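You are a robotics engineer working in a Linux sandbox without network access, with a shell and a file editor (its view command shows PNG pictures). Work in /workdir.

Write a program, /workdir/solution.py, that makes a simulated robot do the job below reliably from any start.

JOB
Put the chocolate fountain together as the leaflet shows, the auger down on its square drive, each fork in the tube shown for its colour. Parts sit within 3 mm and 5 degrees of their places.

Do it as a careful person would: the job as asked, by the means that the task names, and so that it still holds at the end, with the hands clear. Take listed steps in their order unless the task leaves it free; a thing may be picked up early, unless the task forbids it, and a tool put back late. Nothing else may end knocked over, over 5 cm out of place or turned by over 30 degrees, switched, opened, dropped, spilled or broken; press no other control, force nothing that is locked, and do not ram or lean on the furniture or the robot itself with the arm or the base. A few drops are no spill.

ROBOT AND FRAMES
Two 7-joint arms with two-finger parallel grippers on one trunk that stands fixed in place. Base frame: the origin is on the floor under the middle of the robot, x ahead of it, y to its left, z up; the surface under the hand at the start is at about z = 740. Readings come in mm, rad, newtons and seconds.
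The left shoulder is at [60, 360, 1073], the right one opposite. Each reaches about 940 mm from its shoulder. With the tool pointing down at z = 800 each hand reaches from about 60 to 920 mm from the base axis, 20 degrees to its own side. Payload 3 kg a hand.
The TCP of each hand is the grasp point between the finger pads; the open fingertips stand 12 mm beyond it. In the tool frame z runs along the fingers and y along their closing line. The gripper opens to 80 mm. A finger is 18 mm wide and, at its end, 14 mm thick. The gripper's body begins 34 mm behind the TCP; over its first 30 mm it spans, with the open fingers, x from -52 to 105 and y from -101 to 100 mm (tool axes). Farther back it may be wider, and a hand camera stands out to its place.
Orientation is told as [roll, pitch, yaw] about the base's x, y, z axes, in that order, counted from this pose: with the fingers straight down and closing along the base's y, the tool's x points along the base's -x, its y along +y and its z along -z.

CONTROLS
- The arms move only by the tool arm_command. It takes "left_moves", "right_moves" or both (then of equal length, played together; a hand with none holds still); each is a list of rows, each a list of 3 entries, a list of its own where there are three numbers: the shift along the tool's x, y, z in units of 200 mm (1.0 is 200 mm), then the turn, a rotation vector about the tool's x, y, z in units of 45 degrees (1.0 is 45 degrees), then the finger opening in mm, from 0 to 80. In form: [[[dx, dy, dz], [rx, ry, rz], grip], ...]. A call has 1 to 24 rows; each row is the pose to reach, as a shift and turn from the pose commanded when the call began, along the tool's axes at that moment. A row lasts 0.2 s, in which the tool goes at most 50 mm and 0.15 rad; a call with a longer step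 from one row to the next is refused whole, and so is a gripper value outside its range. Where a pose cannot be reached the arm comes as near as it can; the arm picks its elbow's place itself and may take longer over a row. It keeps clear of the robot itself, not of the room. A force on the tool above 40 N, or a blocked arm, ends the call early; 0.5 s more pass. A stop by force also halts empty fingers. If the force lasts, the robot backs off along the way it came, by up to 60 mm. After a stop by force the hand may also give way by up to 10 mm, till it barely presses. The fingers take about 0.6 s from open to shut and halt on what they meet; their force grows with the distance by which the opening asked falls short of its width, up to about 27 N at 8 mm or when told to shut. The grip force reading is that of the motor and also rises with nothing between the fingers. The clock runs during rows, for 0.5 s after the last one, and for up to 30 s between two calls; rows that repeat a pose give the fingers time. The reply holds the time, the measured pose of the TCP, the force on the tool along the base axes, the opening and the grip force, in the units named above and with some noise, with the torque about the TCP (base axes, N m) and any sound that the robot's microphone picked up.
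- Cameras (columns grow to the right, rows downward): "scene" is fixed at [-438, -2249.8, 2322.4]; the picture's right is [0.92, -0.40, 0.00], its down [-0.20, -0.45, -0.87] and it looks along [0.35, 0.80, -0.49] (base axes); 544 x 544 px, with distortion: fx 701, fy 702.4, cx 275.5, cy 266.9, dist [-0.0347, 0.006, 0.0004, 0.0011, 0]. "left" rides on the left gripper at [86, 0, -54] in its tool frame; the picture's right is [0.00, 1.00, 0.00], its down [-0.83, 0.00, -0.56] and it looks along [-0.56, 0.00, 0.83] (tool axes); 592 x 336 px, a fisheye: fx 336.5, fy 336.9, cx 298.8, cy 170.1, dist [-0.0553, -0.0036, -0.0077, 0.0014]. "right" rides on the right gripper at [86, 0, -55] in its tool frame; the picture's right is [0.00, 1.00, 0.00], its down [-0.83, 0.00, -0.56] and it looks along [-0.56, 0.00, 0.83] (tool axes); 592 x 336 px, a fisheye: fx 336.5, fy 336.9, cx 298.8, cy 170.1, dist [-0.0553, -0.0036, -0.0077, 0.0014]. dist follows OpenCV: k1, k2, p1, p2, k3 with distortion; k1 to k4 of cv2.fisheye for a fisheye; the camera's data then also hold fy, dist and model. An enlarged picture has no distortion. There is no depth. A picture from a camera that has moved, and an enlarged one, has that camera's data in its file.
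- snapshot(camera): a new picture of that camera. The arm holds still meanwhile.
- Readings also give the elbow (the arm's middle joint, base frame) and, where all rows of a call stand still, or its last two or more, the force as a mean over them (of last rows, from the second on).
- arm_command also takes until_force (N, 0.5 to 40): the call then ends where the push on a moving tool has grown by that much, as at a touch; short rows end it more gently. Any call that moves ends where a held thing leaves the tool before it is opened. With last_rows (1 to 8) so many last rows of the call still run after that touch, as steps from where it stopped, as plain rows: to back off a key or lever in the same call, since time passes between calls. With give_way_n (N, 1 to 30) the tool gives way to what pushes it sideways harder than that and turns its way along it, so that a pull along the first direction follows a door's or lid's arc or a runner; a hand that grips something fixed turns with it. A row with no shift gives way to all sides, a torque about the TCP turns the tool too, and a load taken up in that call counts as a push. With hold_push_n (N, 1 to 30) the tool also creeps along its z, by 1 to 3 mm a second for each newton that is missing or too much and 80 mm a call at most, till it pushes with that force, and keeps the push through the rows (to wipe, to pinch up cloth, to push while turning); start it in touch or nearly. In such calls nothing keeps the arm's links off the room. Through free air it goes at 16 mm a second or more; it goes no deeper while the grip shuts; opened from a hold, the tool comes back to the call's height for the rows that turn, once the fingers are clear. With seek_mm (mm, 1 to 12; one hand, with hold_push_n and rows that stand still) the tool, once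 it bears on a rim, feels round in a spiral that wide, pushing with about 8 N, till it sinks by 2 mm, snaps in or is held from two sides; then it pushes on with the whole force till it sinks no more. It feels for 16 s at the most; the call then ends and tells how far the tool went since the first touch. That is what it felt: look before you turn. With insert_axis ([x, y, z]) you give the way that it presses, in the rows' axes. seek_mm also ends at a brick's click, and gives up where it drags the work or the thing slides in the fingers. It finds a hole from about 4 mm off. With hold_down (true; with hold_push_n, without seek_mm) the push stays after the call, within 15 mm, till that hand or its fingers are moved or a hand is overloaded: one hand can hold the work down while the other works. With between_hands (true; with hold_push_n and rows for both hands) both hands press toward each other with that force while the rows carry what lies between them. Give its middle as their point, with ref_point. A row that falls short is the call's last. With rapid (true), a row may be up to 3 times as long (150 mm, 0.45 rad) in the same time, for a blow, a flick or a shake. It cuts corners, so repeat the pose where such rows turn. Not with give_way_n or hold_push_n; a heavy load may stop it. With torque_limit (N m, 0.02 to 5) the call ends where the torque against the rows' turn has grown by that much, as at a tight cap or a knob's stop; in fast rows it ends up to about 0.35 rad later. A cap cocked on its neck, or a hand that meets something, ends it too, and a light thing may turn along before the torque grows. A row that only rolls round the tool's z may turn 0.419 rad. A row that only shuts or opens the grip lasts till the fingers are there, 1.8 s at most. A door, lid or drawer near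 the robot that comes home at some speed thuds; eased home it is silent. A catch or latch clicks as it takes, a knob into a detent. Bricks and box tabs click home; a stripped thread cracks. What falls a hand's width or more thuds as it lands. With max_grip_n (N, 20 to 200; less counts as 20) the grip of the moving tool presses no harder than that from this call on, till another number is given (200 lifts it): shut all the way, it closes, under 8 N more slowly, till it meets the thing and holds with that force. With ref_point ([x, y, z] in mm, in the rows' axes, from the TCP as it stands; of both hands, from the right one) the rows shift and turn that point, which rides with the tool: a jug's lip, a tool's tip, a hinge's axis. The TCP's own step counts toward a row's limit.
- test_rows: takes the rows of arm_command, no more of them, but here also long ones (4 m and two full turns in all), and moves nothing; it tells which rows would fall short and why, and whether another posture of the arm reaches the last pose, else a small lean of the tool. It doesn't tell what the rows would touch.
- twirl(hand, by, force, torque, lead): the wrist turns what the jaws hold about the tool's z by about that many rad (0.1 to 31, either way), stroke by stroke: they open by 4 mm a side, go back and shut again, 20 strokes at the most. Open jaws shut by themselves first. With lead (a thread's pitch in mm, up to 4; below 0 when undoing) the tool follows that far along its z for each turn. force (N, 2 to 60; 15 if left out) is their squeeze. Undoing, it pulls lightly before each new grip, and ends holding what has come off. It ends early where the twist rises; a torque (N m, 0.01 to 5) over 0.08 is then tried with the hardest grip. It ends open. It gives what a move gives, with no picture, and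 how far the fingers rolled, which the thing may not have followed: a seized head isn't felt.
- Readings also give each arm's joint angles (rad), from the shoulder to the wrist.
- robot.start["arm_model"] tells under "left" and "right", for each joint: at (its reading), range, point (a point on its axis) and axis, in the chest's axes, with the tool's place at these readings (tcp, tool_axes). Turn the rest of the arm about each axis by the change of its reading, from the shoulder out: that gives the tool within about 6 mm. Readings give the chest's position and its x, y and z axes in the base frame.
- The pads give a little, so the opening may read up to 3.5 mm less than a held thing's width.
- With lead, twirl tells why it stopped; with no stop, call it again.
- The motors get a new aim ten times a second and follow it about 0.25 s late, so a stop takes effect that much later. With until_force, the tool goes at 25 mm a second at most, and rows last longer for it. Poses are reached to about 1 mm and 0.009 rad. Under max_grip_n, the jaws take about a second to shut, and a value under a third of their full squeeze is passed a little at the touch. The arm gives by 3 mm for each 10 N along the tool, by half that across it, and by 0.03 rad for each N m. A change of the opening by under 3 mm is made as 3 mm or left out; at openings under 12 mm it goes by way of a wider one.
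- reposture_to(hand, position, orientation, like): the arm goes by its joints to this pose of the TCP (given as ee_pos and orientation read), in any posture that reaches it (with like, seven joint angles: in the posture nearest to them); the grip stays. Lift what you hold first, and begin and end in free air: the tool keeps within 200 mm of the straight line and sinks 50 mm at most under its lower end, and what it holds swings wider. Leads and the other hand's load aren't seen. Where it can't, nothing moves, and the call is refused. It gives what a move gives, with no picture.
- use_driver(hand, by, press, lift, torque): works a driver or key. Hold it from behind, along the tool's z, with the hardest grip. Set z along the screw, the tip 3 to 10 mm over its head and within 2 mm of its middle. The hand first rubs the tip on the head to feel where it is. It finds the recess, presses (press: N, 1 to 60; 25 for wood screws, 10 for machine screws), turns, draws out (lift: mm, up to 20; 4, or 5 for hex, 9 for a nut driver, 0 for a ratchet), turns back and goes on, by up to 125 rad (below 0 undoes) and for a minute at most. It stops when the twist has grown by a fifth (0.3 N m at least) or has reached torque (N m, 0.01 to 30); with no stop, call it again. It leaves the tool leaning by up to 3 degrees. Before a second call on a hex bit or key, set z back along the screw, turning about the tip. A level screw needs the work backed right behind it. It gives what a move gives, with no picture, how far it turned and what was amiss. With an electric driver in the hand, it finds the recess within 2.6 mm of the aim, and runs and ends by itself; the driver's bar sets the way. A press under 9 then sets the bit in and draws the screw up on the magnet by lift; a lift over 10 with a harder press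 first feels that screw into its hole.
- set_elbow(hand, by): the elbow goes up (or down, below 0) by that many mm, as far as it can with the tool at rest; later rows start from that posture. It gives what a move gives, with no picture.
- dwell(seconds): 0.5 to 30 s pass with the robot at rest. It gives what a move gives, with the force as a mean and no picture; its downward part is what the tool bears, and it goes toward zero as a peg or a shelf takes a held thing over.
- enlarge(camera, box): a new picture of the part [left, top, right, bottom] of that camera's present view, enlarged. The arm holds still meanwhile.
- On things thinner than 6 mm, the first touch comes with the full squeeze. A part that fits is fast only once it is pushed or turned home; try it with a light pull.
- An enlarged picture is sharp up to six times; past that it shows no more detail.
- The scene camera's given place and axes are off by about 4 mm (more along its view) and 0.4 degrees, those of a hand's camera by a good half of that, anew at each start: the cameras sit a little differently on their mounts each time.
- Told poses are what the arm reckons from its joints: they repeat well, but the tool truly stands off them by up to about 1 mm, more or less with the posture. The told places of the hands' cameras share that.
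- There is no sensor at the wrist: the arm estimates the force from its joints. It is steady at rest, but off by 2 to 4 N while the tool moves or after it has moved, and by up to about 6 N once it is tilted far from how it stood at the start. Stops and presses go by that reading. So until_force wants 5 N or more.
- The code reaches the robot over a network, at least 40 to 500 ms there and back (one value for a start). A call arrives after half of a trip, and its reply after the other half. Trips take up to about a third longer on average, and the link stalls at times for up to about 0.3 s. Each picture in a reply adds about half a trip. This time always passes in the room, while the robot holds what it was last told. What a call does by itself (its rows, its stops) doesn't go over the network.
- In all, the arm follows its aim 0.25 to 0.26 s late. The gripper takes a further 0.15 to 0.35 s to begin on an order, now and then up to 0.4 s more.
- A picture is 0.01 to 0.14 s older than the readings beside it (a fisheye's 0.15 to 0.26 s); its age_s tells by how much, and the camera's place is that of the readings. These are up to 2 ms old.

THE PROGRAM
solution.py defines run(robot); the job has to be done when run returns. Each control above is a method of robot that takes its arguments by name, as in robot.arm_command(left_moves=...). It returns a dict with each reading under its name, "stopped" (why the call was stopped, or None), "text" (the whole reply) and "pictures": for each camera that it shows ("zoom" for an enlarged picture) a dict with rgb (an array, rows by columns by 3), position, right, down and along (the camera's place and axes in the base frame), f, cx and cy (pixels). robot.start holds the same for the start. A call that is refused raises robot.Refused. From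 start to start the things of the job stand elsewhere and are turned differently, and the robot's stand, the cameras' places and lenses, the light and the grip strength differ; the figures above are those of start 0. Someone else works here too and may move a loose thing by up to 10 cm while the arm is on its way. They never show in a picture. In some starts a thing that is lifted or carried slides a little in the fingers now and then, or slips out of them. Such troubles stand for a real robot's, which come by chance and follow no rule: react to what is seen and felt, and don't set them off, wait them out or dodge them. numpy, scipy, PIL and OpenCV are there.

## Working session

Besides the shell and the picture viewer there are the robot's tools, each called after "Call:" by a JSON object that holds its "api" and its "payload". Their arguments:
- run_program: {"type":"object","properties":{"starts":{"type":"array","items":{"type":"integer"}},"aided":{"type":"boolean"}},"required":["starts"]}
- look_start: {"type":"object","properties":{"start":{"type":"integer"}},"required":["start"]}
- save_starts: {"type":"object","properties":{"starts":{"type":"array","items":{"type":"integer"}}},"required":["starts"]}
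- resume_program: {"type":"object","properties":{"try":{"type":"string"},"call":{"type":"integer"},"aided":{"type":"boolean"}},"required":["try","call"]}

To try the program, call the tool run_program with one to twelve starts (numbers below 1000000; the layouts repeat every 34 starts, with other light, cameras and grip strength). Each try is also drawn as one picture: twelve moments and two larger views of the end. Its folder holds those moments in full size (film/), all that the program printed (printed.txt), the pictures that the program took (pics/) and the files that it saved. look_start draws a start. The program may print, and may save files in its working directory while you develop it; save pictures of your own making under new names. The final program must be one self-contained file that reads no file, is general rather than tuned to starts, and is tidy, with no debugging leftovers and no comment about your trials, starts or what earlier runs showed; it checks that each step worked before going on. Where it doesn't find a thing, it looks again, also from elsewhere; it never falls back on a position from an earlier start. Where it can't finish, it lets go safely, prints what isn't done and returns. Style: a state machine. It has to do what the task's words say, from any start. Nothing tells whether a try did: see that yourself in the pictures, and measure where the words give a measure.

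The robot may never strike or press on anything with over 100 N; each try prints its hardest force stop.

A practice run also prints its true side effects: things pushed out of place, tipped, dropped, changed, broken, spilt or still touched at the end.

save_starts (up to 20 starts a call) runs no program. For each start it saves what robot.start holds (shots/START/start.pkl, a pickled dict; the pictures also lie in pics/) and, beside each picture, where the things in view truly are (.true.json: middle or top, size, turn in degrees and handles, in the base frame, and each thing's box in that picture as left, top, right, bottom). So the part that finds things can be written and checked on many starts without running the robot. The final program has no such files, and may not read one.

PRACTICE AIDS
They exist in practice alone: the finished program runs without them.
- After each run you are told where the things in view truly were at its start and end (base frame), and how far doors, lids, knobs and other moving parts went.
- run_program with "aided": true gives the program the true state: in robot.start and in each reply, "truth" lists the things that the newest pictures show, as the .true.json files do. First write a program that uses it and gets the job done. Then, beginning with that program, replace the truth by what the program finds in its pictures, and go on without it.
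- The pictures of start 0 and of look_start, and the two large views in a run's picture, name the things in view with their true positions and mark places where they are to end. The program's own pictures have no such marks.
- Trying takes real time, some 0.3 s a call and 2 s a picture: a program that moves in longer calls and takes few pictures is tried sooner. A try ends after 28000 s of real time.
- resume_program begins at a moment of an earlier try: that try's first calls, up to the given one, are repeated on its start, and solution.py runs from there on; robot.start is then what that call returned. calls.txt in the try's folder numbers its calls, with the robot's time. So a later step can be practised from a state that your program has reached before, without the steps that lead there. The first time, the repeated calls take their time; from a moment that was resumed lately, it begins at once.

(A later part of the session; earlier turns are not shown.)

```bash
cd /workdir; cat src/e_space.py src/f_plan.py | head -c 29900
```

```text
# ---------------------------------------------------------------------------------- free space

# Balls (x, y, z, radius) in the tool's axes that enclose a hand with its camera, and one finger from its pad out.
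HAND_BALLS = np.array([*((x, y, -45, 12) for x in (-11, 11) for y in np.linspace(-93, 93, 9)),
                       *((0, y, z, 31) for z in (-68, -100) for y in np.linspace(-78, 78, 5)),
                       (-38, 0, -56, 22), (-38, 0, -76, 22), (95, 0, -68, 21), (65, 0, -85, 12), (40, 0, -92, 16),
                       (0, -62, -130, 38), (0, 62, -130, 38), *((0, 0, z, 50) for z in (-135, -180, -220, -262))], float)
FINGER_BALLS = np.array([*itertools.product((-5, 5), (4, 10), (8, 0), (4,)), (0, 16, -20, 11)], float)

# Balls around wrist and forearm: how far toward the elbow, how far aside, and their radius.
ARM_BALLS = np.array([(0, -5, 54), (0, 40, 52), (0, 85, 54), (60, 102, 32), (100, 100, 30), (140, 90, 34),
                      (185, 45, 52), (235, 0, 60), (300, 0, 62), (384, 0, 85)], float)
AMPLE, EMPTY_CRUISE, LADEN_CRUISE = 25.0, 250.0, 75.0


def finger_balls(opening):
    one = FINGER_BALLS + np.multiply.outer(opening, [0, 0.5, 0, 0])[..., None, :]
    return np.concatenate([one, one * [1, -1, 1, 1]], -2)


def carried(poses, balls):
    """Balls of the tool's axes, in the base frame for each pose."""
    centres = poses[..., None, :3] + balls[..., :3] @ np.swapaxes(tool_axes(poses), -1, -2)
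    return np.concatenate([centres, np.broadcast_to(balls[..., 3:], centres.shape[:-1] + (1,))], -1)


def arm_state(hand, poses):
    """With the elbow up: balls around the forearm, and by how much (mm or degrees) the joints stay off their limits."""
    x, y, z = np.moveaxis(tool_axes(poses), -1, 0)
    flange = poses[..., :3] - 207 * z
    out = unit(flange - shoulder(hand))
    for _ in range(7):
        wrist = flange - 88 * out
        span, line = norm(wrist - shoulder(hand)), unit(wrist - shoulder(hand))
        above = unit(UP - line * line[..., 2:])
        d = np.clip(span, 100, 719)[..., None]
        bend = np.arccos((392.8 ** 2 + d * d - 326.6 ** 2) / (2 * 392.8 * d)) + 0.2116
        fore = np.cos(bend) * line - np.sin(bend) * above
        out = unit(fore - z * dot(fore, z)[..., None])
    pivot = np.cross(z, out)
    twist = np.degrees(np.arccos(np.clip(dot(np.cross(line, above), pivot), -1, 1)))
    flex = np.degrees(np.arccos(np.clip(dot(fore, z), -1, 1)))
    plain = bearing(line) - poses[..., 3]
    roll = SIDE[hand] * (plain + wrap(np.degrees(np.arctan2(dot(out, y), -dot(out, x))) - plain))
    slack = np.min([714 - span, span - 250, 145 - twist, 2 * flex - 16, 165 - flex, 204 - roll, roll + 114], 0)
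    centres = wrist[..., None, :] - ARM_BALLS[:, :1] * fore[..., None, :] + ARM_BALLS[:, 1:2] * SIDE[hand] * pivot[..., None, :]
    return np.concatenate([centres, np.broadcast_to(ARM_BALLS[:, 2:], centres.shape[:-1] + (1,))], -1), slack


def whole_arm(hand, poses, balls):
    return np.concatenate([carried(poses, balls), arm_state(hand, poses)[0]], -2)


def gap_between(balls, others):
    gaps = norm(balls[..., :, None, :3] - others[..., None, :, :3]) - balls[..., :, None, 3] - others[..., None, :, 3]
    return gaps.min((-1, -2))


def effort(change):
    """The length of a move, with a turn counted as the way of the hand's far corners."""
    return np.hypot(norm(change[..., :3]), 2.0 * norm(change[..., 3:]))


def drawn_in(hand, pose):
    """The pose, moved toward its shoulder as far as the arm's reach asks for."""
    options = shifted(pose, np.arange(0, 300, 15)[:, None] * heading(bearing(shoulder(hand) - pose[:3])))
    slack = arm_state(hand, options)[1]
    return pose if slack[0] > 0 else options[np.argmax(slack > 10)]


PARKED = {hand: np.array([400.0, 400.0 * SIDE[hand], 1150.0, 0.0, 0.0]) for hand in HANDS}
PARKED_BALLS = {hand: whole_arm(hand, pose, np.array([(20, y, -50, 85) for y in (-40, 40)], float)) for hand, pose in PARKED.items()}


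class Space:
    """What an arm must keep off: things, the room and the balls of the other arm. shunned: hands and poses that have failed."""

    def __init__(self, things, room, shunned, other=None):
        self.things, self.room, self.shunned, self.other = things, room, shunned, other

    def gap(self, balls, skip=None):
        """The room around each set of balls, as far as it matters."""
        points = balls[..., :3]
        least = self.room.distance(points) if self.room else points[..., 2] - TABLE
        for thing in self.things:
            near = norm(points - (thing.top + thing.foot) / 2) < balls[..., 3] + (220 if thing.kind == "base" else 160)
            if thing is not skip and near.any():
                least[near] = np.minimum(least[near], thing.distance(points[near]))
        least = (least - balls[..., 3]).min(-1)
        return least if self.other is None else np.minimum(least, gap_between(balls, self.other))

    def merit(self, hand, poses, opening, between=None):
        """How good poses are: the room around arm and fingers, less a toll near the joints' limits."""
        arm, slack = arm_state(hand, poses)
        able, merit = slack >= 0, slack - 500
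        fingers = carried(poses[able], finger_balls(np.broadcast_to(opening, able.shape)[able]))
        room = np.minimum(self.gap(np.concatenate([carried(poses[able], HAND_BALLS), arm[able]], -2)), 6 * self.gap(fingers, between))
        merit[able] = np.minimum(room, AMPLE) - 0.3 * np.maximum(20 - slack[able], 0)
        return merit

    def route(self, hand, start, goal, balls, margin, laden):
        """A short chain of straight moves from start to goal, or None. An empty hand keeps high; a load stays low, over the table."""
        def excess(poses):
            return carried(poses, balls)[..., 2].min(-1) - TABLE - (LADEN_CRUISE if laden else EMPTY_CRUISE)

        nodes = [start, goal]
        for aside, (away, down) in itertools.product((0, -60, 60) * laden, ((200, excess(goal)), (200, 0), (110, 0))):
            nodes.append(drawn_in(hand, shifted(goal, away * heading(bearing(start - goal) + aside) - down * UP)))
        for end, lift, pull in itertools.product((start, goal), (45, 100, 170, 250, 330, 410), (0, 130)):
            nodes.append(drawn_in(hand, shifted(end, [-pull, 0, lift])))
        for end, x, y, z in itertools.product((start, goal), (430, 600), (100, 330), (1120, 1270)):
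            nodes.append(np.r_[x, y * SIDE[hand], z, end[3:]])
        nodes = np.array(nodes)
        room, slack = self.gap(whole_arm(hand, nodes, balls)), arm_state(hand, nodes)[1]

        def free(i, j):
            poses = np.linspace(nodes[i], nodes[j], int(effort(nodes[j] - nodes[i]) / 12) + 2)
            wanted = np.minimum(room[0] + 0.15 * effort(poses - start), room[1] + 0.15 * effort(poses - goal)) - 2
            return (arm_state(hand, poses)[1].min() >= min(0.0, slack[:2].min() - 2)
                    and (self.gap(whole_arm(hand, poses, balls)) >= np.minimum(wanted, margin)).all())

        steps, low, high = nodes[:, None] - nodes, np.maximum(-excess(nodes), 0), np.maximum(excess(nodes), 0)
        cost = effort(steps) + 15 + norm(steps[..., :2]) * np.maximum(low[:, None], low) / 40
        if laden:
            cost += effort(steps) * (high[:, None] + high) / 200 + 4 * self.room.exposure(nodes)
        cost[:, 2 + np.flatnonzero((room[2:] < min(margin, room[:2].min())) | (slack[2:] < 0))] = 0
        proven = set()
        while True:
            before = dijkstra(cost, indices=0, return_predecessors=True)[1]
            if before[1] < 0:
                return None
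            chain = [1]
            while chain[0]:
                chain.insert(0, before[chain[0]])
            for leg in zip(chain, chain[1:]):
                if leg not in proven and not free(*leg):
                    cost[leg] = 0
                    break
                proven.add(leg)
            else:
                return nodes[chain[1:]]


class Scene:
    """What is known of the table and of the work done."""

    def __init__(self):
        self.base = self.pot = self.room = self.rest = self.order = None
        self.loose, self.planted, self.shunned, self.last_seen, self.built = [], [], [], {}, 0

    def wanted(self):
        """What is still to be put in place, in its order."""
        forks = [Thing("fork", self.base.top, AXES, colour) for colour in COLOURS if colour not in self.planted]
        return [*map(self.seat, range(self.built, len(STEPS))), *forks]

    def missing(self):
        """What is wanted but has no known place, as it was last."""
        lacking = Counter(thing.name for thing in self.wanted()) - Counter(thing.name for thing in self.loose)
        return [self.last_seen.get(thing.name, thing) for thing in self.wanted() if lacking[thing.name]]

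    def seat(self, step):
        kind, height = STEPS[step]
        return Thing(kind, np.r_[self.base.top[:2], TABLE + height], self.base.axes)

    def tower_top(self):
        """What the next part goes on."""
        return [self.base, *(self.seat(step) for step in range(self.built) if STEPS[step][0] in ("basin", "riser"))][-1]

    def tube(self, colour):
        return Thing("tube", self.base.foot + self.base.axes @ np.r_[TUBE_PLACES[self.order.index(colour)], TUBE_TOP])

    def planted_fork(self, colour):
        return Thing("fork", self.tube(colour).top + HANDLE_LENGTH * UP, self.base.axes, colour)

    def home(self, thing):
        """Where a thing belongs, if its turn has come."""
        if thing.colour:
            return self.planted_fork(thing.colour)
        return self.seat(self.built) if thing.kind == STEPS[self.built][0] else None

    def in_pot(self):
        return Thing("auger", self.pot.foot + (POT_FLOOR + KINDS["auger"].height) * UP)

    def tick_off(self, thing):
        self.planted += [thing.colour] * (thing.kind == "fork")
        self.built += thing.kind != "fork"

    def add(self, thing):
        """Takes note of a loose thing that has been seen from close by."""
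        thing.inspected = True
        self.loose.append(thing)

    def lose(self, thing):
        self.loose = [other for other in self.loose if other is not thing]
        self.last_seen[thing.name] = thing

    def things(self, step=None):
        """All that stands about now, or when the turn of a later step has come."""
        if not self.base:
            return []
        step = self.built if step is None else step
        used = {kind for kind, _ in STEPS[self.built:]} - {kind for kind, _ in STEPS[step:]}
        return [self.base, *([self.pot] if self.pot else []), *map(self.seat, range(step)), *map(self.planted_fork, self.planted),
                *(thing for thing in self.loose if thing.kind not in used)]

    def space(self, step=None, without=None, other=None):
        return Space([thing for thing in self.things(step) if thing is not without], self.room, self.shunned, other)

    def free_places(self, thing, tilt, hands):
        """The thing on bare table with this tilt, in many ways: first those with room, near these hands and far from the edge."""
        others = [other for other in self.things() if other is not thing]
        spots = np.array(list(itertools.product(*(np.arange(low + 30, high - 30, 20.0) for low, high in zip(*SURVEY_AREA)))))
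        ways = tilted(tilt, np.arange(0.0, 360.0, 30.0 if 0 < tilt < 180 else 360.0))
        points = spots[:, None, None] + (np.linspace(-0.5, 0.5, 5)[:, None] * thing.shape.height * ways[:, None])[..., :2]
        table = np.minimum(self.room.plan.at(self.room.inland, points), self.room.distance(np.insert(points, 2, TABLE + 60, -1)))
        gap = np.min([plan_distance(points, others), table + 10, norm(points - self.rest) - 90], 0).min(-1) - thing.drop(AXES[0])
        reach = np.max([norm(spots - shoulder(hand)[:2]) for hand in hands], 0)
        toll = 0.2 * np.maximum(reach - 560, 0) + 0.3 * self.room.exposure(spots)
        worth = np.where(gap > 18, np.minimum(gap, 60) - toll[:, None], -np.inf)
        while worth.max() > -np.inf:
            spot, way = np.unravel_index(worth.argmax(), worth.shape)
            worth[norm(spots - spots[spot]) < 50, way] = -np.inf
            yield thing.stood(spots[spot], ways[way])


# ------------------------------------------------------------------------------------ planning

# A way to hold a thing: how far below its top the TCP lies, the hand's pitch if it stood upright, and its width there.
Style = namedtuple("Style", "depth lean width")

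# A hand takes thing in this style with the pose pick. The placer, that hand or the other, leaves it at target with the pose drop.
Errand = namedtuple("Errand", "score purpose thing hand placer target style pick opening drop", defaults=[None] * 9)

YAWS = np.arange(-270.0, 271.0, 7.5)
PITCHES = (0, 10, 17, 24, 30, 36, 42, 48, -8, -15)
SLIM_LEANS, STEEP_LEANS = (0, -10, -20, -30, 10), (-25, -35, -42, -48, -55)
MOST_PITCH, MOST_SKEW = 62.0, 53.0
POOR, FAIR, GOOD = -3.0, 8.0, 17.0


def tip_reach(pitch):
    """How far the fingertips reach below the TCP."""
    return 12 * np.cos(np.radians(pitch)) + 9 * np.abs(np.sin(np.radians(pitch)))


def top_style(thing, lean):
    return Style(thing.shape.depth - tip_reach(lean), lean, thing.shape.width)


def top_styles(thing):
    leans = (SLIM_LEANS if thing.kind in SLIM else PITCHES) + STEEP_LEANS * bool(thing.kind == "auger" or thing.tilt > 10 and not thing.colour)
    return [top_style(thing, lean) for lean in leans]


def side_styles(thing, leans):
    """Ways to hold a thing that lies or stands on its head, with the hand's pitch added to these leans."""
    return [Style(depth, lean + pitch, width) for depth, width in thing.shape.holds for lean in leans for pitch in PITCHES]


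def giving_styles(thing):
    """Those that leave its top to the other hand."""
    return [style for style in side_styles(thing, (-90, -180)) if style.depth > thing.shape.depth + 18]


def lean_of(load):
    return np.degrees(np.arctan2(load.up[0], -load.up[2]))


def slope(thing, yaws):
    """How far a thing leans toward these headings."""
    return np.degrees(np.arctan2(heading(yaws) @ thing.up, thing.up[2]))


def grips(thing, styles, yaws):
    """Poses, by style and yaw, that hold a thing. On one that lies, the tips stay just clear of its bed."""
    depth, lean, _ = np.array(styles, float).T[..., None]
    pitch = wrap(lean + slope(thing, yaws))
    raised = thing.lying * np.maximum(tip_reach(pitch) - thing.drop(AXES[0]) + 1, 0)
    return pose_of(thing.top - depth[..., None] * thing.up + raised[..., None] * UP, yaws, pitch)


def poses_for(load, target, yaws):
    """Poses in which a load, given in the tool's axes, stands or lies as target does."""
    poses = pose_of(target.foot, yaws, wrap(lean_of(load) + slope(target, yaws)))
    return shifted(poses, -tool_axes(poses) @ load.foot)


def placing_yaws(target, yaw=0.0):
    return yaw + YAWS if abs(target.up[2]) > 0.99 else bearing(target.up) + 180.0 * np.arange(-2, 3)


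def squared(thing, pose):
    """A thing as it sits once the fingers have shut on it."""
    side = heading(pose[3] + 90)
    up, grip = unit(thing.up - side * dot(thing.up, side)), thing.top + thing.up * dot(pose[:3] - thing.top, thing.up)
    return thing.at(grip + side * dot(pose[:3] - grip, side) + up * dot(thing.top - grip, thing.up), frame_about(up, thing.axes[:, 0]))


def release_opening(thing):
    return thing.shape.width + (7 if thing.kind == "fork" else 14)


def lift_off(space, thing):
    """How far a thing is lifted straight up before it travels."""
    lifts = np.arange(30.0, 250.0, 5.0)
    return lifts[np.argmax(space.gap(thing.balls() + lifts[:, None, None] * np.r_[UP, 0], thing) > 12)]


def entry(scene, target, step):
    """How far over its place a thing's foot is clear of what it goes on or into."""
    summit = TUBE_TOP if target.kind == "fork" else max([KINDS["base"].height + 15, *(height for _, height in STEPS[:step])])
    return TABLE + summit + 12 - target.foot[2]


def rate(space, hand, poses, opening, lift, between=None):
    """The merit of the worst pose on the way to and from each of these, less tolls for awkward and shunned ones."""
    way = np.stack([poses, backed(poses), shifted(poses, lift / 2 * UP), shifted(poses, lift * UP)])
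    winding = np.abs(poses[..., 3] - bearing(poses[..., :3] - shoulder(hand)))
    toll = np.maximum(0.12 * poses[..., 4], -0.3 * poses[..., 4]) + 0.01 * winding
    toll += sum(15 * (effort(poses - pose) < 40) for side, pose in space.shunned if side == hand)
    merit, apart = space.merit(hand, way, opening, between).min(0), np.full(toll.shape, np.inf)
    across = (merit > -100) & (SIDE[hand] * poses[..., 1] < 0)
    apart[across] = gap_between(whole_arm(hand, way[-1][across], HAND_BALLS), PARKED_BALLS[OTHER[hand]])
    return np.minimum(merit, apart - 10) - toll


def picks(space, hand, thing, styles):
    """Poses, by style and yaw, in which a hand may take a thing, their openings and their ratings."""
    yaws, width = YAWS + wrap(bearing(thing.up), 7.5), np.array(styles)[:, 2:]
    poses, skews = grips(thing, styles, yaws), np.minimum(np.abs(np.arcsin(0.9999 * heading(yaws + 90) @ thing.up)), 1.5)
    spare = release_opening(thing) - thing.shape.width + 2 if thing.lying else 22
    openings = width / np.cos(skews) + 18 * np.tan(skews) + spare
    able = (np.degrees(skews) < MOST_SKEW) & (openings < 70 + spare) & (np.abs(poses[..., 4]) < MOST_PITCH)
    openings, ratings = np.minimum(openings, 80), np.full(able.shape, -1000.0)
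    ratings[able] = rate(space, hand, poses[able], openings[able], lift_off(space, thing), thing)
    ratings -= 0.25 * thing.shape.width / thing.shape.depth * np.degrees(skews)
    swings, balls = able & thing.lying & (skews > 0.02), thing.balls()
    for share in (0.5, 1.0) * bool(swings.any()):
        tcp, turns = poses[swings][:, None, :3], turned(share * wrap(bearing(thing.up) - poses[swings][:, 3], 180))
        swung = np.concatenate([tcp + (balls[:, :3] - tcp) @ turns, np.tile(balls[:, 3:], (len(tcp), 1, 1))], -1)
        ratings[swings] = np.minimum(ratings[swings], 4 * space.gap(swung, thing))
    return poses, openings, ratings


def placings(space, hand, target, styles, lift):
    """Poses, by style and yaw, in which a hand may leave a thing at its target, and their ratings."""
    planting = target.kind == "fork" and not target.lying
    aslant = np.add.outer(np.arange(-60.0, 61.0, 10.0), [-360, 0, 360]).ravel()
    poses = grips(target, styles, bearing(-target.axes[:, 0]) + aslant if planting else placing_yaws(target))
    able, ratings = np.abs(poses[..., 4]) < MOST_PITCH, np.full(poses.shape[:-1], -1000.0)
    ratings[able] = rate(space, hand, poses[able], release_opening(target), lift)
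    if planting:
        ratings -= 8 * (wrap(aslant) != 0) + 0.05 * np.abs(wrap(aslant))
    if target.kind == "auger" and not target.lying:
        ratings = np.minimum(ratings, minimum_filter1d(space.merit(hand, poses, release_opening(target)), 15, axis=1))
    return poses, ratings


def matched(errand, styles, taking, leaving):
    """The errand with its best pick and drop. These are of one style, unless there is a single drop to go with any."""
    (poses, openings, takes), (drops, ratings) = taking, leaving
    scores = np.minimum(takes.max(1), ratings.max(1))
    style = np.argmax(scores + 0.1 * (takes.max(1) + ratings.max(1)))
    way, end = takes[style].argmax(), style % len(drops)
    return errand._replace(score=errand.score + scores[style], style=styles[style], pick=poses[style, way], opening=openings[style, way],
                           drop=drops[end, ratings[end].argmax()])


class Delivery:
    """The ways to bring a loose thing to its place in the fountain, once the turn of a step has come."""

    def __init__(self, scene, thing, step):
        self.scene, self.thing, self.step, self.styles = scene, thing, step, top_styles(thing)
        self.target = scene.planted_fork(thing.colour) if thing.colour else scene.seat(step)
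        lift = entry(scene, self.target, step) + 20
        self.ends = {hand: placings(scene.space(step, thing), hand, self.target, self.styles, lift) for hand in HANDS}
        self.limit = max(ratings.max() for _, ratings in self.ends.values())
        self.direct = self.starting_at(thing)

    def starting_at(self, place):
        """The best errand for the thing at this place: by one hand, or from hand to hand."""
        space, options = self.scene.space(self.step, self.thing), []
        space.things.append(place)
        for placer, (drops, ratings) in self.ends.items():
            errand = Errand(0.0, "plant" if place.colour else "seat", place, placer, placer, self.target)
            options.append(matched(errand, self.styles, picks(space, placer, place, self.styles), (drops, ratings)))
            styles = giving_styles(place)
            if styles and place.tilt > 30:
                end = drops.reshape(1, -1, 5), ratings.reshape(1, -1)
                options.append(matched(errand._replace(hand=OTHER[placer]), styles, picks(space, OTHER[placer], place, styles), end))
        return best(options)

    def by_the_table(self):
        """The best errand that first puts it on the table at a better place."""
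        scene, thing, options = self.scene, self.thing, [Errand(-np.inf)]
        styles = self.styles + side_styles(thing, (-90, 90, -180)) * bool(thing.tilt > 30)
        placer = max(HANDS, key=lambda hand: self.ends[hand][1].max())
        for hand in HANDS:
            taking = picks(scene.space(), hand, thing, styles)
            enough = min(taking[2].max(), self.limit, GOOD)
            places = scene.free_places(thing, thing.resting_tilt(), (hand, OTHER[placer]) if thing.lying else (hand,))
            for place in itertools.islice(places, 60 if enough > POOR else 0):
                if best(options).score >= enough:
                    break
                leaving = placings(scene.space(without=thing), hand, place, styles, 40.0)
                option = matched(Errand(0.0, "aside", thing, hand, hand, place), styles, taking, leaving)
                if option.score > best(options).score:
                    options.append(option._replace(score=min(option.score, self.starting_at(place).score)))
        return best(options)


def next_part(scene, moved):
    """The errand for the next step, or first one that saves a part which would be hard to take in its turn."""
    waiting, errands = sorted(scene.loose, key=lambda thing: norm(thing.middle[:2] - scene.base.top[:2])), []
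    for step in range(scene.built, len(STEPS)):
        thing = next(thing for thing in waiting if thing.kind == STEPS[step][0])
        waiting.remove(thing)
        delivery = Delivery(scene, thing, step)
        errands.append(delivery.direct)
        if delivery.direct.score < min(FAIR, delivery.limit - 4) and moved[thing.name] < 3 and (thing.lying or thing.kind != "auger"):
            aside = delivery.by_the_table()
            if aside.score > max(delivery.direct.score + 4, POOR):
                return aside
    return errands[0]


def next_fork(scene, moved):
    """The best errand for any of the forks: to its tube, or else to where the giving hand can take it."""
    deliveries = [Delivery(scene, fork, scene.built) for fork in scene.loose]
    options = [delivery.direct for delivery in deliveries]
    for delivery in deliveries:
        if best(options).score < min(FAIR, delivery.limit - 4) and moved[delivery.thing.name] < 3:
            aside = delivery.by_the_table()
            options.append(aside._replace(score=aside.score - 4))
    return best(options)


def plan_relief(scene, hand, load):
    """The errand that rids a hand of its load: on bare table, as near to a pose of rest as the hand can bring it."""
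    pitches = [wrap(lean_of(load) + way * tilt) for tilt in load.resting_tilts() for way in (-1, 1)]
    pitch = np.clip(min(pitches, key=lambda option: abs(option - 10)), -25, 45)
    for place in itertools.islice(scene.free_places(load, round(abs(wrap(pitch - lean_of(load)))), (hand,)), 80):
        poses = poses_for(load, place, placing_yaws(place))
        ratings = rate(scene.space(), hand, poses, release_opening(load), 40.0)
        if ratings.max() > POOR:
            return Errand(ratings.max(), "aside", load, hand, hand, place, drop=poses[ratings.argmax()])
    raise Trouble(f"there is no place to put the {load.name} down")


def plan_meeting(scene, giver, load, style):
    """The pose in which the giver holds out its load, and that in which the other hand takes it by its top in this style."""
    space, taker, opening = scene.space(), OTHER[giver], min(style.width + 22, 80)
    tilt, yaws = 90.0 * (abs(lean_of(load)) > 125), SIDE[taker] * np.arange(0.0, 181.0, 15.0)
    gives = np.array(list(itertools.product((380, 450, 520), range(-270, 271, 90), TABLE + np.arange(200, 441, 80), yaws, [wrap(lean_of(load) + tilt)])))
    takes = pose_of(gives[:, :3] + tool_axes(gives) @ (load.top - style.depth * load.up), gives[:, 3] - 180 * SIDE[taker], style.lean - tilt)
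    ways = np.stack([gives, backed(gives)]), np.stack([takes, backed(takes)])
    merits = np.min([*space.merit(giver, ways[0], opening), *space.merit(taker, ways[1], opening), space.gap(carried(gives, load.balls())) - 25], 0)
    slack = np.min([*arm_state(giver, ways[0])[1], *arm_state(taker, ways[1])[1]], 0)
    bonus = 0.05 * np.minimum(slack, 60) - 0.03 * (gives[:, 2] - TABLE) - 0.05 * scene.room.exposure(gives)
    some, hands = np.argsort(-merits - bonus)[:100], np.r_[HAND_BALLS, finger_balls(opening)]
    merits = np.min([merits[some], *(10 + gap_between(whole_arm(giver, ways[0][:, some], hands), whole_arm(taker, takes[some], hands)))], 0)
    if merits.max() < POOR:
        raise Trouble("the hands find no place to meet")
    choice = some[np.argmax(merits + bonus[some])]
    return gives[choice], takes[choice]


def look_poses(point, pitch, distance):
    """Poses of all yaws in which the camera looks at a point from a distance."""
    poses = pose_of(point, YAWS, pitch)
    return shifted(poses, -tool_axes(poses) @ (CAMERA + distance * SIGHT))


def plan_looks(scene, point, distance):
    """Two pairs of a hand and a pose that see a point well: one from above if it can, the other from another side."""
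    space, poses = scene.space(), np.concatenate([look_poses(point, pitch, distance) for pitch in (20, 0, -12)])
    ways = -tool_axes(poses) @ SIGHT
    sights = np.insert(point + np.arange(40, distance, 20)[:, None] * ways[:, None], 3, 15.0, -1)
    ratings = np.array([rate(space, hand, poses, 80.0, 0.0) for hand in HANDS]) + 0.4 * np.minimum(space.gap(sights), 10)
    side, first = np.unravel_index(np.argmax(ratings + 0.15 * poses[:, 4]), ratings.shape)
    ratings[side] += 3
    other, second = np.unravel_index(np.argmax(ratings + 25 * np.minimum(norm(ways - ways[first]), 0.8)), ratings.shape)
    return (HANDS[side], poses[first]), (HANDS[other], poses[second])


def plan_sights(scene, hand):
    """Poses from which a hand's camera sees the base, from sides and ranges as different as can be."""
    poses = []
    for share, pitch, distance in ((0.0, 0, 240), (0.25, 25, 320), (0.5, 0, 210), (0.75, 25, 210), (1.0, 0, 290)):
        options = look_poses(scene.base.top + scene.base.axes @ [62, 0, -6], pitch, distance)
        options = options[scene.space().merit(hand, options, 80.0) > 20]
        poses += [options[int(share * (len(options) - 1))]] if len(options) else []
    return poses
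```

```bash
cd /workdir; cat src/c_view.py src/d_survey.py | head -c 29900
```

```text
# ------------------------------------------------------------------------------------ pictures

class View:
    """A picture of a hand's camera. mount: the camera's shift and turn from where it is told to be."""

    def __init__(self, picture, tcp, axes, opening, mount):
        self.picture, self.tcp, self.tool = picture, tcp, axes
        self.rgb = np.asarray(picture["rgb"])
        self.focal = np.array([picture["f"], picture.get("fy", picture["f"])])
        self.centre = np.array([picture["cx"], picture["cy"]])
        self.remount(mount)
        self.log = np.log(cv2.GaussianBlur(self.rgb.astype(np.float32), (0, 0), 0.7) + 8)
        self.open, self.blurred = self._beside_fingers(opening), {}

    def remount(self, mount):
        told = np.array([self.picture[k] for k in ("right", "down", "along")], float).T
        self.place = np.asarray(self.picture["position"], float) + told @ mount[:3]
        self.axes = told @ Rotation.from_rotvec(np.radians(mount[3:])).as_matrix()

    def project(self, points):
        p = (points - self.place) @ self.axes
        if self.picture.get("model") != "fisheye":
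            return p[..., :2] / np.maximum(p[..., 2:], 1.0) * self.focal + self.centre
        off = norm(p[..., :2])[..., None] + 1e-9
        angle = np.minimum(np.arctan2(off, p[..., 2:]), 1.3)
        k, a = self.picture["dist"], angle * angle
        return angle * (1 + a * (k[0] + a * (k[1] + a * (k[2] + a * k[3])))) * p[..., :2] / off * self.focal + self.centre

    def scale(self, point):
        """Pixels per mm at a point."""
        return self.focal[0] / norm(point - self.place)

    def sees(self, pixels):
        return sampled(self.open, pixels) > 0.99

    def edges(self, blur):
        """Edges as doubled directions; their length nears 1 as the contrast grows."""
        blur = max(round(blur * 2) / 2, 0.8)
        if blur not in self.blurred:
            t = doubled_edges(cv2.GaussianBlur(features(self.log), (0, 0), blur))
            contrast = np.sqrt(norm(t)) * 2.5 * np.hypot(blur, 1.2)
            self.blurred[blur] = (unit(t) * (self.open * contrast / (contrast + 0.15))[..., None]).astype(np.float32)
        return self.blurred[blur]

    def covered_by(self, things):
        """The pixels that these things take up."""
        mask = np.zeros_like(self.open)
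        for thing in things:
            for radius, low, high, *aside in thing.shape.body:
                rims = np.concatenate([circle(radius + 4, z, 20)[0] for z in (low - 2, high + 2)]) + np.r_[aside or (0, 0), 0]
                self._fill(mask, thing.foot + rims @ thing.axes.T, 1.0)
        return mask

    def _fill(self, mask, points, value):
        cv2.fillConvexPoly(mask, cv2.convexHull(np.clip(self.project(points), -2e4, 2e4).astype(np.int32)), value)

    def _beside_fingers(self, opening):
        mask = np.zeros(self.rgb.shape[:2], np.float32)
        mask[2:-2, 2:-2] = 1
        sections = ((13, -1, 15), (-11, -1, 16), (-24, 7, 27), (-40, 7, 27))
        for side in (-1, 1):
            for pair in zip(sections, sections[1:]):
                corners = np.array([[x, side * (opening / 2 + y), z] for z, *ys in pair for y in ys for x in (-11, 11)])
                self._fill(mask, self.tcp + corners @ self.tool.T, 0.0)
        return mask


def features(log):
    """Brightness, warmth (red over blue) and greenness of a picture in log colours."""
    mix = np.array([[0.35, 1.5, -0.75], [0.45, 0.0, 1.5], [0.2, -1.5, -0.75]], np.float32)
    return log @ mix


def hue(log):
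    return features(log)[..., 1:] * np.float32([1, 2])


def tint(log, colour):
    """From -1 to 1: how much nearer a pixel is to this handle colour than to any other colour."""
    hues = hue(log)
    gaps = {name: norm(hues - np.float32(value)) for name, value in {**COLOURS, **NEUTRALS}.items()}
    own = gaps.pop(colour)
    other = np.min(list(gaps.values()), 0)
    return (other - own) / (other + own)


def doubled_edges(image):
    """For each pixel its squared gradient, as a vector at twice its angle."""
    gx, gy = (cv2.Sobel(image, -1, *order) / 8 for order in ((1, 0), (0, 1)))
    return np.stack([dot(gx, gx) - dot(gy, gy), 2 * dot(gx, gy)], -1)


Fit = namedtuple("Fit", "thing score")


def fit(view, thing, shifts, turns=(), pivot=None, among=()):
    """Lays a thing on the edges of a view. It may go by each of the shifts and turns (base axes), either way."""
    moves = np.array([np.r_[shift, 0, 0, 0] for shift in shifts] + [np.r_[0, 0, 0, np.radians(turn)] for turn in turns])
    pivot = thing.top if pivot is None else pivot
    points, along = thing.wire(view.place, among)
    scale, chance = view.scale(points.mean(0)), np.random.default_rng(0)

    def placed(amounts, at=points):
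        change = np.atleast_2d(amounts) @ moves
        turn = Rotation.from_rotvec(change[:, 3:]).as_matrix()
        return view.project(pivot + change[:, None, :3] + (at - pivot) @ turn.transpose(0, 2, 1))

    def linear(amounts):
        pixels = placed(amounts)[0]
        normal = unit(placed(amounts, points + 0.1 * along)[0] - pixels)[:, ::-1] * [1, -1]
        rates = dot(placed(amounts + 0.01 * np.eye(len(moves))) - pixels, normal).T * 100 / scale
        return pixels, normal, np.stack([normal[:, 0] ** 2 - normal[:, 1] ** 2, 2 * normal[:, 0] * normal[:, 1]], -1), rates

    kept = np.zeros((1, len(moves)))
    for blur, count, spread in ((0.7, 1500 * len(moves), None), (0.45, 2000, 0.8), (0.25, 1000, 0.35)):
        _, _, doubled, rates = linear(kept[0])
        if spread is None:
            trials = chance.uniform(-1, 1, (count, len(moves)))
        else:
            shape = np.linalg.inv(rates.T @ rates / len(rates) / spread ** 2 + 9 * np.eye(len(moves)))
            trials = kept[np.arange(count) % len(kept)] + chance.multivariate_normal(0 * kept[0], shape, count)
        trials, some = np.clip(np.r_[kept, trials], -1, 1), slice(None, None, 1 + len(points) // 150)
        scores = dot(sampled(view.edges(blur * scale), placed(trials, points[some])), doubled[some]).mean(1)
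        kept = trials[np.argsort(0.01 * dot(trials, trials) - scores)[:count // 100]]

    amounts, edges = kept[0], view.edges(0.15 * scale)
    for window in (0.6, 0.5, 0.4, 0.4):
        pixels, normal, doubled, rates = linear(amounts)
        offsets = np.linspace(-window, window, 25)
        strength = dot(sampled(edges, pixels[:, None] + scale * offsets[:, None] * normal[:, None]), doubled[:, None])
        off = offsets[strength.argmax(1)]
        weight = np.maximum(strength.max(1), 0) ** 2 * (np.abs(off) < window) / (1 + (off / 0.25) ** 2)
        weight *= 600 / (weight.sum() + 1)
        amounts = amounts + np.linalg.solve(rates.T * weight @ rates + 4 * np.eye(len(moves)), rates.T @ (weight * off) - 4 * amounts)
    seen = view.sees(pixels)
    change = amounts @ moves
    moved = thing.at(thing.top - pivot).out_of(pivot + change[:3], Rotation.from_rotvec(change[3:]).as_matrix())
    return Fit(moved, float(strength[:, 6:-6].max(1).sum() / max(seen.sum(), 0.4 * len(seen))))


def best(options):
    """The fit or errand with the highest score."""
    return max(options, key=lambda option: option.score)


class Search:
    """Seeks a thing in any pose, in several views at once, by the edges that known things don't account for.

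    A guess is the thing's middle, the way its top points, and its spin about that.
    """

    STEP, POINTS = 7.5, 56

    def __init__(self, views, thing, known):
        self.views, self.thing, self.known, self.chance = views, thing, known, np.random.default_rng(0)
        self.gates = [self._gate(view) for view in views]
        distance = np.clip(min(norm(view.place - thing.middle) for view in views), 220, 400)
        self.spins = np.arange(0.0, 360.0, 20.0) if thing.kind in SLIM else np.zeros(1)
        outlines = [[self._outline(spin, slant, distance) for spin in self.spins] for slant in np.arange(0, 181, self.STEP)]
        self.points, self.doubled = np.moveaxis(np.array(outlines, np.complex64), 2, 0)

    def _outline(self, spin, slant, distance):
        """Points spread over its edges as they show from this side, and their doubled normals."""
        along, across, toward = Rotation.from_euler("yz", [slant, spin], degrees=True).as_matrix().T
        eye = distance * toward
        points, ways = self.thing.at(self.thing.shape.height / 2 * UP, AXES).wire(eye)
        flat, ahead = (p @ (1j * across - along) * distance / (distance - p @ toward) for p in (points, points + 0.1 * ways))
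        chosen, apart = [], np.full(len(flat), np.inf)
        for _ in range(self.POINTS):
            chosen.append(apart.argmax())
            apart = np.minimum(apart, np.abs(flat - flat[chosen[-1]]))
        return flat[chosen], -np.exp(2j * np.angle(ahead - flat))[chosen]

    def _gate(self, view):
        """How much each pixel's edge counts: little on known things, and for a fork most beside its colour."""
        gate, reach = np.ones_like(view.open), 1 + 2 * int(1 + 2 * view.scale(self.thing.middle))
        if self.thing.colour:
            return 0.4 + 0.6 * cv2.dilate(np.float32(tint(view.log, self.thing.colour) > 0.1), np.ones((reach, reach)))
        for other in self.known:
            points, ways = other.wire(view.place, self.known)
            half = 0.07 * norm(points - other.middle)[:, None] * ways
            strokes = np.clip(view.project(np.stack([points - half, points + half], 1)), -1e4, 1e4)
            cv2.polylines(gate, strokes.round().astype(np.int32), False, 0.3, reach)
        return gate

    def scores(self, guesses, blur):
        total, weight = np.zeros(len(guesses)), np.full(len(guesses), 0.15)
        for view, gate in zip(self.views, self.gates):
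            inside = np.flatnonzero(view.sees(view.project(guesses[:, :3])))
            if not len(inside):
                continue
            image = np.dstack([view.edges(blur * np.median(view.scale(guesses[inside, :3]))) * gate[..., None], view.open])
            for some in np.array_split(inside, 1 + len(inside) // 20000):
                middle, up = guesses[some, :3], guesses[some, 3:6]
                toward = unit(view.place - middle)
                along, eye = unit(up - toward * dot(up, toward)[:, None]), (toward[:, None] @ leaning(up))[:, 0]
                side = (np.rint(np.degrees(np.arccos(np.clip(eye[:, 2], -1, 1))) / self.STEP).astype(int),
                        np.rint((bearing(eye) - guesses[some, 6]) / 360 * len(self.spins)).astype(int) % len(self.spins))
                centre, a, b = ((view.project(middle + shift) @ [1, 1j])[:, None] for shift in (0, along, np.cross(along, toward)))
                pixels = np.complex64(centre) + np.complex64(a - centre) * self.points[side].real + np.complex64(b - centre) * self.points[side].imag
                x, y, seen = np.moveaxis(sampled(image, pixels.view(np.float32).reshape(len(some), -1, 2)), -1, 0)
                match = ((x - 1j * y) * self.doubled[side]).mean(1) * np.exp(2j * np.angle(a - centre))[:, 0]
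                sharp = np.minimum(view.scale(middle), 1.0)
                total[some] += sharp * match.real
                weight[some] += sharp * seen.mean(1)
        return total / weight

    def _tolls(self, guesses):
        """For sinking into the table or a known thing, and less so for floating over them."""
        middle, up = guesses[:, :3], guesses[:, 3:6]
        core = np.concatenate([circle(0.75 * radius, (low + high - self.thing.shape.height) / 2, 6)[0] for radius, low, high in self.thing.shape.body])
        points = middle[:, None] + core @ leaning(up).transpose(0, 2, 1)
        over = middle[:, 2] - self.thing.drop(up) - TABLE
        apart = np.min([other.distance(points).min(1) for other in self.known], 0)
        return 0.02 * np.maximum(-2 - np.minimum(over, apart), 0) + 0.002 * np.clip(np.minimum(over, apart - 15), 0, 40)

    def resting(self, places):
        """Guesses at these places: in the poses in which it rests on the table, or in any pose on top of things."""
        count, stable = len(places), self.thing.resting_tilts() + [LYING_TILTS.get(self.thing.kind, 0.0)] * 2
        askew = self.chance.random(count) < 0.5
        up = tilted(self.chance.choice(stable, count) + askew * self.chance.normal(0, 25, count), self.chance.uniform(0, 360, count))
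        under = np.max([np.where(norm(places - other.middle[:2]) < other.shape.body[0][0] + 15, other.top[2] - TABLE, 15)
                        for other in self.known], 0)
        return np.c_[places, TABLE + self.thing.drop(up) + askew * under * self.chance.random(count), up, self.chance.uniform(0, 360, count)]

    def around(self, guesses, spread, count):
        size = max(self.thing.shape.height / 2, *(body[0] for body in self.thing.shape.body))
        steps = self.chance.normal(0, spread, (count, 7)) * [1, 1, 1, 1 / size, 1 / size, 1 / size, 15]
        guesses = guesses[np.arange(count) % len(guesses)] + steps
        guesses[:, 3:6] = unit(guesses[:, 3:6])
        if self.thing.kind == "auger":
            screwed = self.chance.normal(0, 8, count) * (self.chance.random(count) < 0.3)
            guesses += screwed[:, None] * np.c_[guesses[:, 3:6], np.zeros((count, 3)), np.full(count, 360 / FLIGHT_PITCH)]
        return guesses

    def leads(self, guesses, blurs):
        """Fits at different places, the best first, from guesses that are sifted and refined at these blurs."""
        for blur in blurs:
            scores = self.scores(guesses, blur)
            order = np.argsort(-scores)[:30000]
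            guesses, scores, groups = guesses[order], scores[order] - self._tolls(guesses[order]), []
            while len(groups) < 24 and scores.max() > -1:
                near = np.flatnonzero(norm((guesses - guesses[scores.argmax()])[:, :6] * [1, 1, 1, 25, 25, 25]) < 25)
                groups.append((scores.max(), guesses[near[np.argsort(-scores[near])[:25]]]))
                scores[near] = -np.inf
            kept = np.concatenate([group for _, group in groups])
            guesses = np.r_[kept, self.around(kept, blur, 20000), self.around(kept, 0.4 * blur, 20000)]
        return [Fit(self.thing.laid(group[0, :3], group[0, 3:6], group[0, 6]), score) for score, group in groups]

    def nearby(self, spread):
        """Fits near the place where it is thought to be, the best first."""
        middle, up = self.thing.middle, self.thing.up
        guesses = np.r_[self.around(np.array([np.r_[middle, up, 0], np.r_[middle, -up, 0]]), 8.0, 40000),
                        self.resting(self.chance.normal(middle[:2], spread, (160000, 2)))]
        return self.leads(guesses, (2.5, 2.0, 1.5, 1.2, 1.0, 0.8, 0.6))


class Plan:
    """Several views laid on level planes: rows run along x and columns along y."""

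    def __init__(self, views, low, high, step):
        self.views, self.low, self.step = views, np.asarray(low, float), step
        self.grid = np.stack(np.meshgrid(*(np.arange(a, b, step) for a, b in zip(low, high)), indexing="ij"), -1)
        self.fields = {}
        self.wood = np.median(np.concatenate([features(log)[weight > 0.3] for log, weight in self.layers(0.0)]), 0)

    def layers(self, height):
        points = np.concatenate([self.grid, np.full(self.grid.shape[:2] + (1,), TABLE + height)], -1)
        for view in self.views:
            pixels = view.project(points).astype(np.float32)
            steep = (view.place[2] - TABLE - height) / norm(points - view.place)
            yield sampled(view.log, pixels), (view.sees(pixels) * np.maximum(steep - 0.4, 0)).astype(np.float32)

    def field(self, height):
        """Edges at this height, as doubled directions of length up to 1, and how well each place is seen."""
        if height not in self.fields:
            edges = seen = 0
            for log, weight in self.layers(height):
                t = doubled_edges(features(log)) * np.float32([-1, 1])
                edges = edges + t * (weight / (norm(t) + 0.05 ** 2))[..., None]
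                seen = seen + weight
            self.fields[height] = edges, seen
        return self.fields[height]

    def ring(self, radius, height):
        """For each place, how much of a ring about it shows as an edge."""
        edges, seen = self.field(height)
        reach = int(radius / self.step) + 3
        x, y = np.mgrid[-reach:reach + 1, -reach:reach + 1] * self.step
        band = np.exp(-0.5 * ((np.hypot(x, y) - radius) / (0.7 * self.step)) ** 2).astype(np.float32)
        band /= band.sum()
        angle = 2 * np.arctan2(y, x)

        def summed(image, kernel):
            return cv2.filter2D(image, -1, kernel.astype(np.float32), borderType=cv2.BORDER_CONSTANT)
        return (summed(edges[..., 0], band * np.cos(angle)) + summed(edges[..., 1], band * np.sin(angle))) / (summed(seen, band) + 0.12)

    def score(self, kind, lift=0.0):
        """For each place, how well an upright thing of this kind shows there, with its foot lift over the table."""
        return np.mean([self.ring(radius, height + lift) for radius, height in KINDS[kind].marks], 0)

    def share(self, height, test):
        """For each place, the share of the views in which test(log colours) holds."""
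        hits = seen = 0
        for log, weight in self.layers(height):
            hits, seen = hits + weight * test(log), seen + weight
        return hits / (seen + 0.02)

    def at(self, image, points):
        return sampled(image.astype(np.float32), ((points[..., :2] - self.low) / self.step)[..., ::-1])

    def peak(self, image):
        index = np.unravel_index(np.argmax(image), image.shape)
        return self.grid[index], float(image[index])


# -------------------------------------------------------------------------------------- survey

SURVEY_AREA = ((290, -500), (1060, 700))


def find_base(plan, bare):
    """The base, by its housing or else by the basin on it. Its dark plate and its tubes tell its heading."""
    axis, score = plan.peak(plan.score("base") if bare else plan.score("basin", STEPS[0][1] - KINDS["basin"].height))
    if score < 0.3:
        raise Trouble("the base is not in sight")
    dark = plan.share(12.0, lambda log: features(log)[..., 0] < plan.wood[0] - 0.6)
    turns = turned(np.arange(360.0))[:, :2, :2]

    def around(image, points):
        return plan.at(image, axis + np.array(points, float) @ turns.transpose(0, 2, 1)).mean(1)
    plate = around(dark, [(x, y) for x in (100, 112, 124, 136) for y in range(-74, 75, 12)])
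    beyond = around(dark, [(x, y) for x in (100, 112, 124, 136) for y in (-90, 90)] + [(152, y) for y in range(-74, 75, 21)])
    tubes = around(cv2.dilate(plan.ring(7.0, TUBE_TOP), np.ones((5, 5))), TUBE_PLACES)
    return Thing("base", np.r_[axis, TABLE + KINDS["base"].height], turned(np.argmax(plate - 0.5 * beyond + tubes)))


def plan_distance(points, things):
    """How far places lie from the outlines of things, as seen from above."""
    least = np.full(points.shape[:-1], np.inf)
    for thing in things:
        for radius, low, high, *aside in thing.shape.body:
            a, b = (thing.foot[:2] + thing.axes[:2] @ np.r_[aside or (0, 0), z] for z in (low, high))
            share = np.clip(dot(points - a, b - a) / max(dot(b - a, b - a), 1.0), 0, 1)
            least = np.minimum(least, norm(points - a - share[..., None] * (b - a)) - radius)
    return least


def find_parts(plan, kinds, known):
    """Upright parts of these kinds, the plainest first, each beside what is known by then."""
    found, gaps = [], plan_distance(plan.grid, known)
    for kind in sorted(kinds, key=("basin", "large", "pot", "crown", "riser", "small", "medium").index):
        score = plan.score(kind)
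        if kind == "pot":
            blue = plan.share(25.0, lambda log: features(log)[..., 1] < plan.wood[1] - 0.75)
            score = score * np.minimum(1, 3 * cv2.GaussianBlur(blue.astype(np.float32), (0, 0), 12 / plan.step))
        radius = max(body[0] for body in KINDS[kind].body)
        place, peak = plan.peak(score * (gaps > radius - 10))
        if peak > 0.28:
            found.append(Thing(kind, np.r_[place, TABLE + KINDS[kind].height]))
            gaps = np.minimum(gaps, plan_distance(plan.grid, found[-1:]))
    return found


def lying_fork(colour, middle, yaw, bed):
    """A fork with the middle of its handle at this place and height, and its tines along yaw."""
    return Thing("fork", np.r_[middle[:2], TABLE + bed] - HANDLE_LENGTH / 2 * heading(yaw), frame_about(-heading(yaw), UP), colour)


def find_forks(plan, colours, known):
    """Lying forks, by the coloured strips of their handles. They are taken to point away from the robot."""
    found, free = [], plan_distance(plan.grid, known) > 0
    for colour in colours:
        share = plan.share(19.0, lambda log: tint(log, colour) > 0.1) * free
        strips = []
        for outline in cv2.findContours((share > 0.4).astype(np.uint8), cv2.RETR_EXTERNAL, cv2.CHAIN_APPROX_NONE)[0]:
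            a, b, c, _ = plan.low + plan.step * cv2.boxPoints(cv2.minAreaRect(outline))[:, ::-1]
            short, long = sorted((b - a, c - b), key=norm)
            strips.append((np.hypot((norm(long) - HANDLE_LENGTH) / 25, (norm(short) - 14) / 12), (a + c) / 2, wrap(bearing(long), 180)))
        misfit, middle, yaw = min(strips, key=lambda strip: strip[0], default=(np.inf, None, None))
        if misfit < 1.3:
            found.append(lying_fork(colour, middle, yaw, FORK_BEDS[0]))
    return found


def novelty(before, plan, known, height=18.0):
    """For each place, how plainly something that is neither wood nor known has turned up there since the plan before."""
    points, hits, seen = np.insert(plan.grid, 2, TABLE + height, -1), 0, 0
    for view, (old, old_weight), (new, new_weight) in zip(plan.views, before.layers(height), plan.layers(height)):
        weight = np.minimum(old_weight, new_weight) * (1 - sampled(view.covered_by(known), view.project(points)))
        if (weight > 0.2).any():
            change, strange = (image - np.median(image[weight > 0.2], 0) for image in (features(new - old), features(new)))
            size = np.minimum(norm(change * [0.5, 1, 1.5]) / 0.25, np.hypot(np.minimum(strange[..., 1], 0), 1.5 * strange[..., 2]) / 0.35)
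            hits, seen = hits + weight * np.clip(1.5 * size - 0.5, 0, 1), seen + weight
    return hits / (seen + 0.08)


def blobs(plan, image):
    """The middles of the bright patches of a plan, the largest first."""
    image = cv2.GaussianBlur(image.astype(np.float32), (0, 0), 5 / plan.step)
    count, labels = cv2.connectedComponents((image > 0.3).astype(np.uint8))
    patches = sorted((labels == label for label in range(1, count)), key=lambda patch: -image[patch].sum())
    return [plan.grid[patch].mean(0) for patch in patches]


def leaflet_marks(feet):
    """Where the plan's four marks stand, over these points of the leaflet's lower edge."""
    lean = np.radians(LEAFLET_LEAN)
    return feet[..., None, :] + MARKS_UP[:, None] * np.array([np.sin(lean), 0, np.cos(lean)])


def read_marks(view, low, high):
    """The colours of the plan's marks from the top down, the point of the lower edge under them, and a score."""
    x, y = np.meshgrid(*(np.arange(a, b, 0.8) for a, b in zip(low, high)))
    feet = np.stack([x.ravel(), y.ravel(), np.full(x.size, TABLE)], -1)
    pixels = view.project(leaflet_marks(feet)).transpose(1, 0, 2)
    near, around = (cv2.GaussianBlur(hue(view.log), (0, 0), size * view.scale(feet.mean(0))) for size in (1.0, 7.0))
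    spots, tints = sampled((near - around) * view.open[..., None], pixels), {}
    for colour, value in COLOURS.items():
        way = unit(np.subtract(value, NEUTRALS["steel"]))
        tints[colour] = spots @ way - np.abs(spots @ [-way[1], way[0]])
    scores = {order: np.min([tints[colour][row] for row, colour in enumerate(order)], 0) for order in itertools.permutations(COLOURS)}
    order = max(scores, key=lambda option: scores[option].max())
    return order, feet[scores[order].argmax()], float(scores[order].max())


def solve_mount(sightings, base):
    """From pairs of a view and the base as it shows there: the camera's shift and turn on its mount, and the base."""
    marks = np.array([(0, 0, 0), *((*place, TUBE_TOP - base.shape.height) for place in TUBE_PLACES)])
    pixels = [view.project(seen.top + marks @ seen.axes.T) for view, seen in sightings]

    def gaps(values):
        points = base.top + values[6:9] + marks @ (turned(values[9]) @ base.axes).T
        rows = [values / [2.5, 2.5, 4, 0.25, 0.25, 0.25, 50, 50, 0.6, 20]]
        for (view, _), seen in zip(sightings, pixels):
            view.remount(values[:6])
            rows.append((view.project(points) - seen).ravel() / view.scale(base.top) / 0.4)
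        return np.concatenate(rows)
    values = least_squares(gaps, np.zeros(10), loss="soft_l1").x
    return values[:6], base.at(base.top + np.r_[values[6:8], 0], turned(values[9]) @ base.axes)


class Room:
    """The table with its walls, the leaflet's stand, and the things on it that are no part of the job."""

    STRANGE_HEIGHT, SHELF_HEIGHT, SHELF_DEPTH = 112.0, 480.0, 260.0

    def __init__(self, views, things, marks_foot):
        self.plan = Plan(views, np.subtract(SURVEY_AREA[0], 100), np.add(SURVEY_AREA[1], 100), 4.0)
        self.leaflet = marks_foot[:2] + [0, MARKS_ASIDE]
        self.far = self.leaflet[0] + LEAFLET_DEPTH
        (x, y), wood = np.moveaxis(self.plan.grid, -1, 0), Plan(views, *SURVEY_AREA, 4.0).wood

        def not_wood(log):
            bright, warm, green = np.moveaxis(features(log) - wood, -1, 0)
            return ((np.abs(warm) > 0.33) | (np.abs(green) > 0.09) | (bright < -1.0)) & (log.max(-1) < np.log(245))
        other, raised = self.plan.share(0.0, not_wood), self.plan.share(35.0, not_wood)
        covered = (plan_distance(self.plan.grid, things) < 0).astype(np.uint8)
        ours = cv2.fillConvexPoly(np.zeros_like(covered), cv2.convexHull(cv2.findNonZero(covered)), 1) > 0

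        walled = np.median(other[(x[:, 0] > x[ours].min()) & (x[:, 0] < x[ours].max() - 60)], 0) > 0.5
        walled = (minimum_filter1d(walled, 8, origin=-4) & (y[0] > y[ours].max() - 8)) | (y[0] > y[ours].max() + 150)
        self.left = max(y[0, walled.argmax()] if walled.any() else y.max(), y[ours].max()) + 4

        beside = (spread(ours, 4.0) > 25) & (y < self.left - 60) & (x < self.leaflet[0] - 30) & (x > x[ours].min())
        strange = cv2.morphologyEx((beside & (other > 0.5) & (raised > 0.4)).astype(np.uint8), cv2.MORPH_OPEN, np.ones((3, 3)))
        self.strange = spread(strange > 0, 4.0)
        table = ours | (self.plan.share(0.0, lambda log: ~not_wood(log)) > 0.45)
        self.inland = spread(cv2.morphologyEx(table.astype(np.uint8), cv2.MORPH_CLOSE, np.ones((5, 5))) == 0, 4.0)
        self.edge = x[(self.inland[:, ours.any(0)] > 0).mean(1).cumsum().searchsorted(2.0), 0]

    def exposure(self, points):
        """How much nearer than is safe places lie to the table's open edge."""
        return np.maximum(self.edge + 120 - points[..., 0], 0)

    def distance(self, points):
        x, y, z = np.moveaxis(points, -1, 0)
        z, lean = z - TABLE, np.radians(LEAFLET_LEAN)
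        shelf = np.hypot(np.maximum(self.far - self.SHELF_DEPTH - x, 0), np.maximum(self.SHELF_HEIGHT - z, 0))
        leaflet = np.max([(self.leaflet[0] - x) * np.cos(lean) + z * np.sin(lean), np.abs(y - self.leaflet[1]) - LEAFLET_WIDTH / 2,
                          z - LEAFLET_LENGTH * np.cos(lean)], 0)
        strange = np.hypot(self.plan.at(self.strange, points), np.maximum(z - self.STRANGE_HEIGHT, 0))
        return np.min([z + 8, self.far - x, self.left - y, shelf, leaflet - 4, strange], 0)


def spread(mask, step):
    """For each place of a plan, how far it lies from the mask."""
    return np.minimum(cv2.distanceTransform((~mask).astype(np.uint8), cv2.DIST_L2, 5) * step, 1000.0)
```

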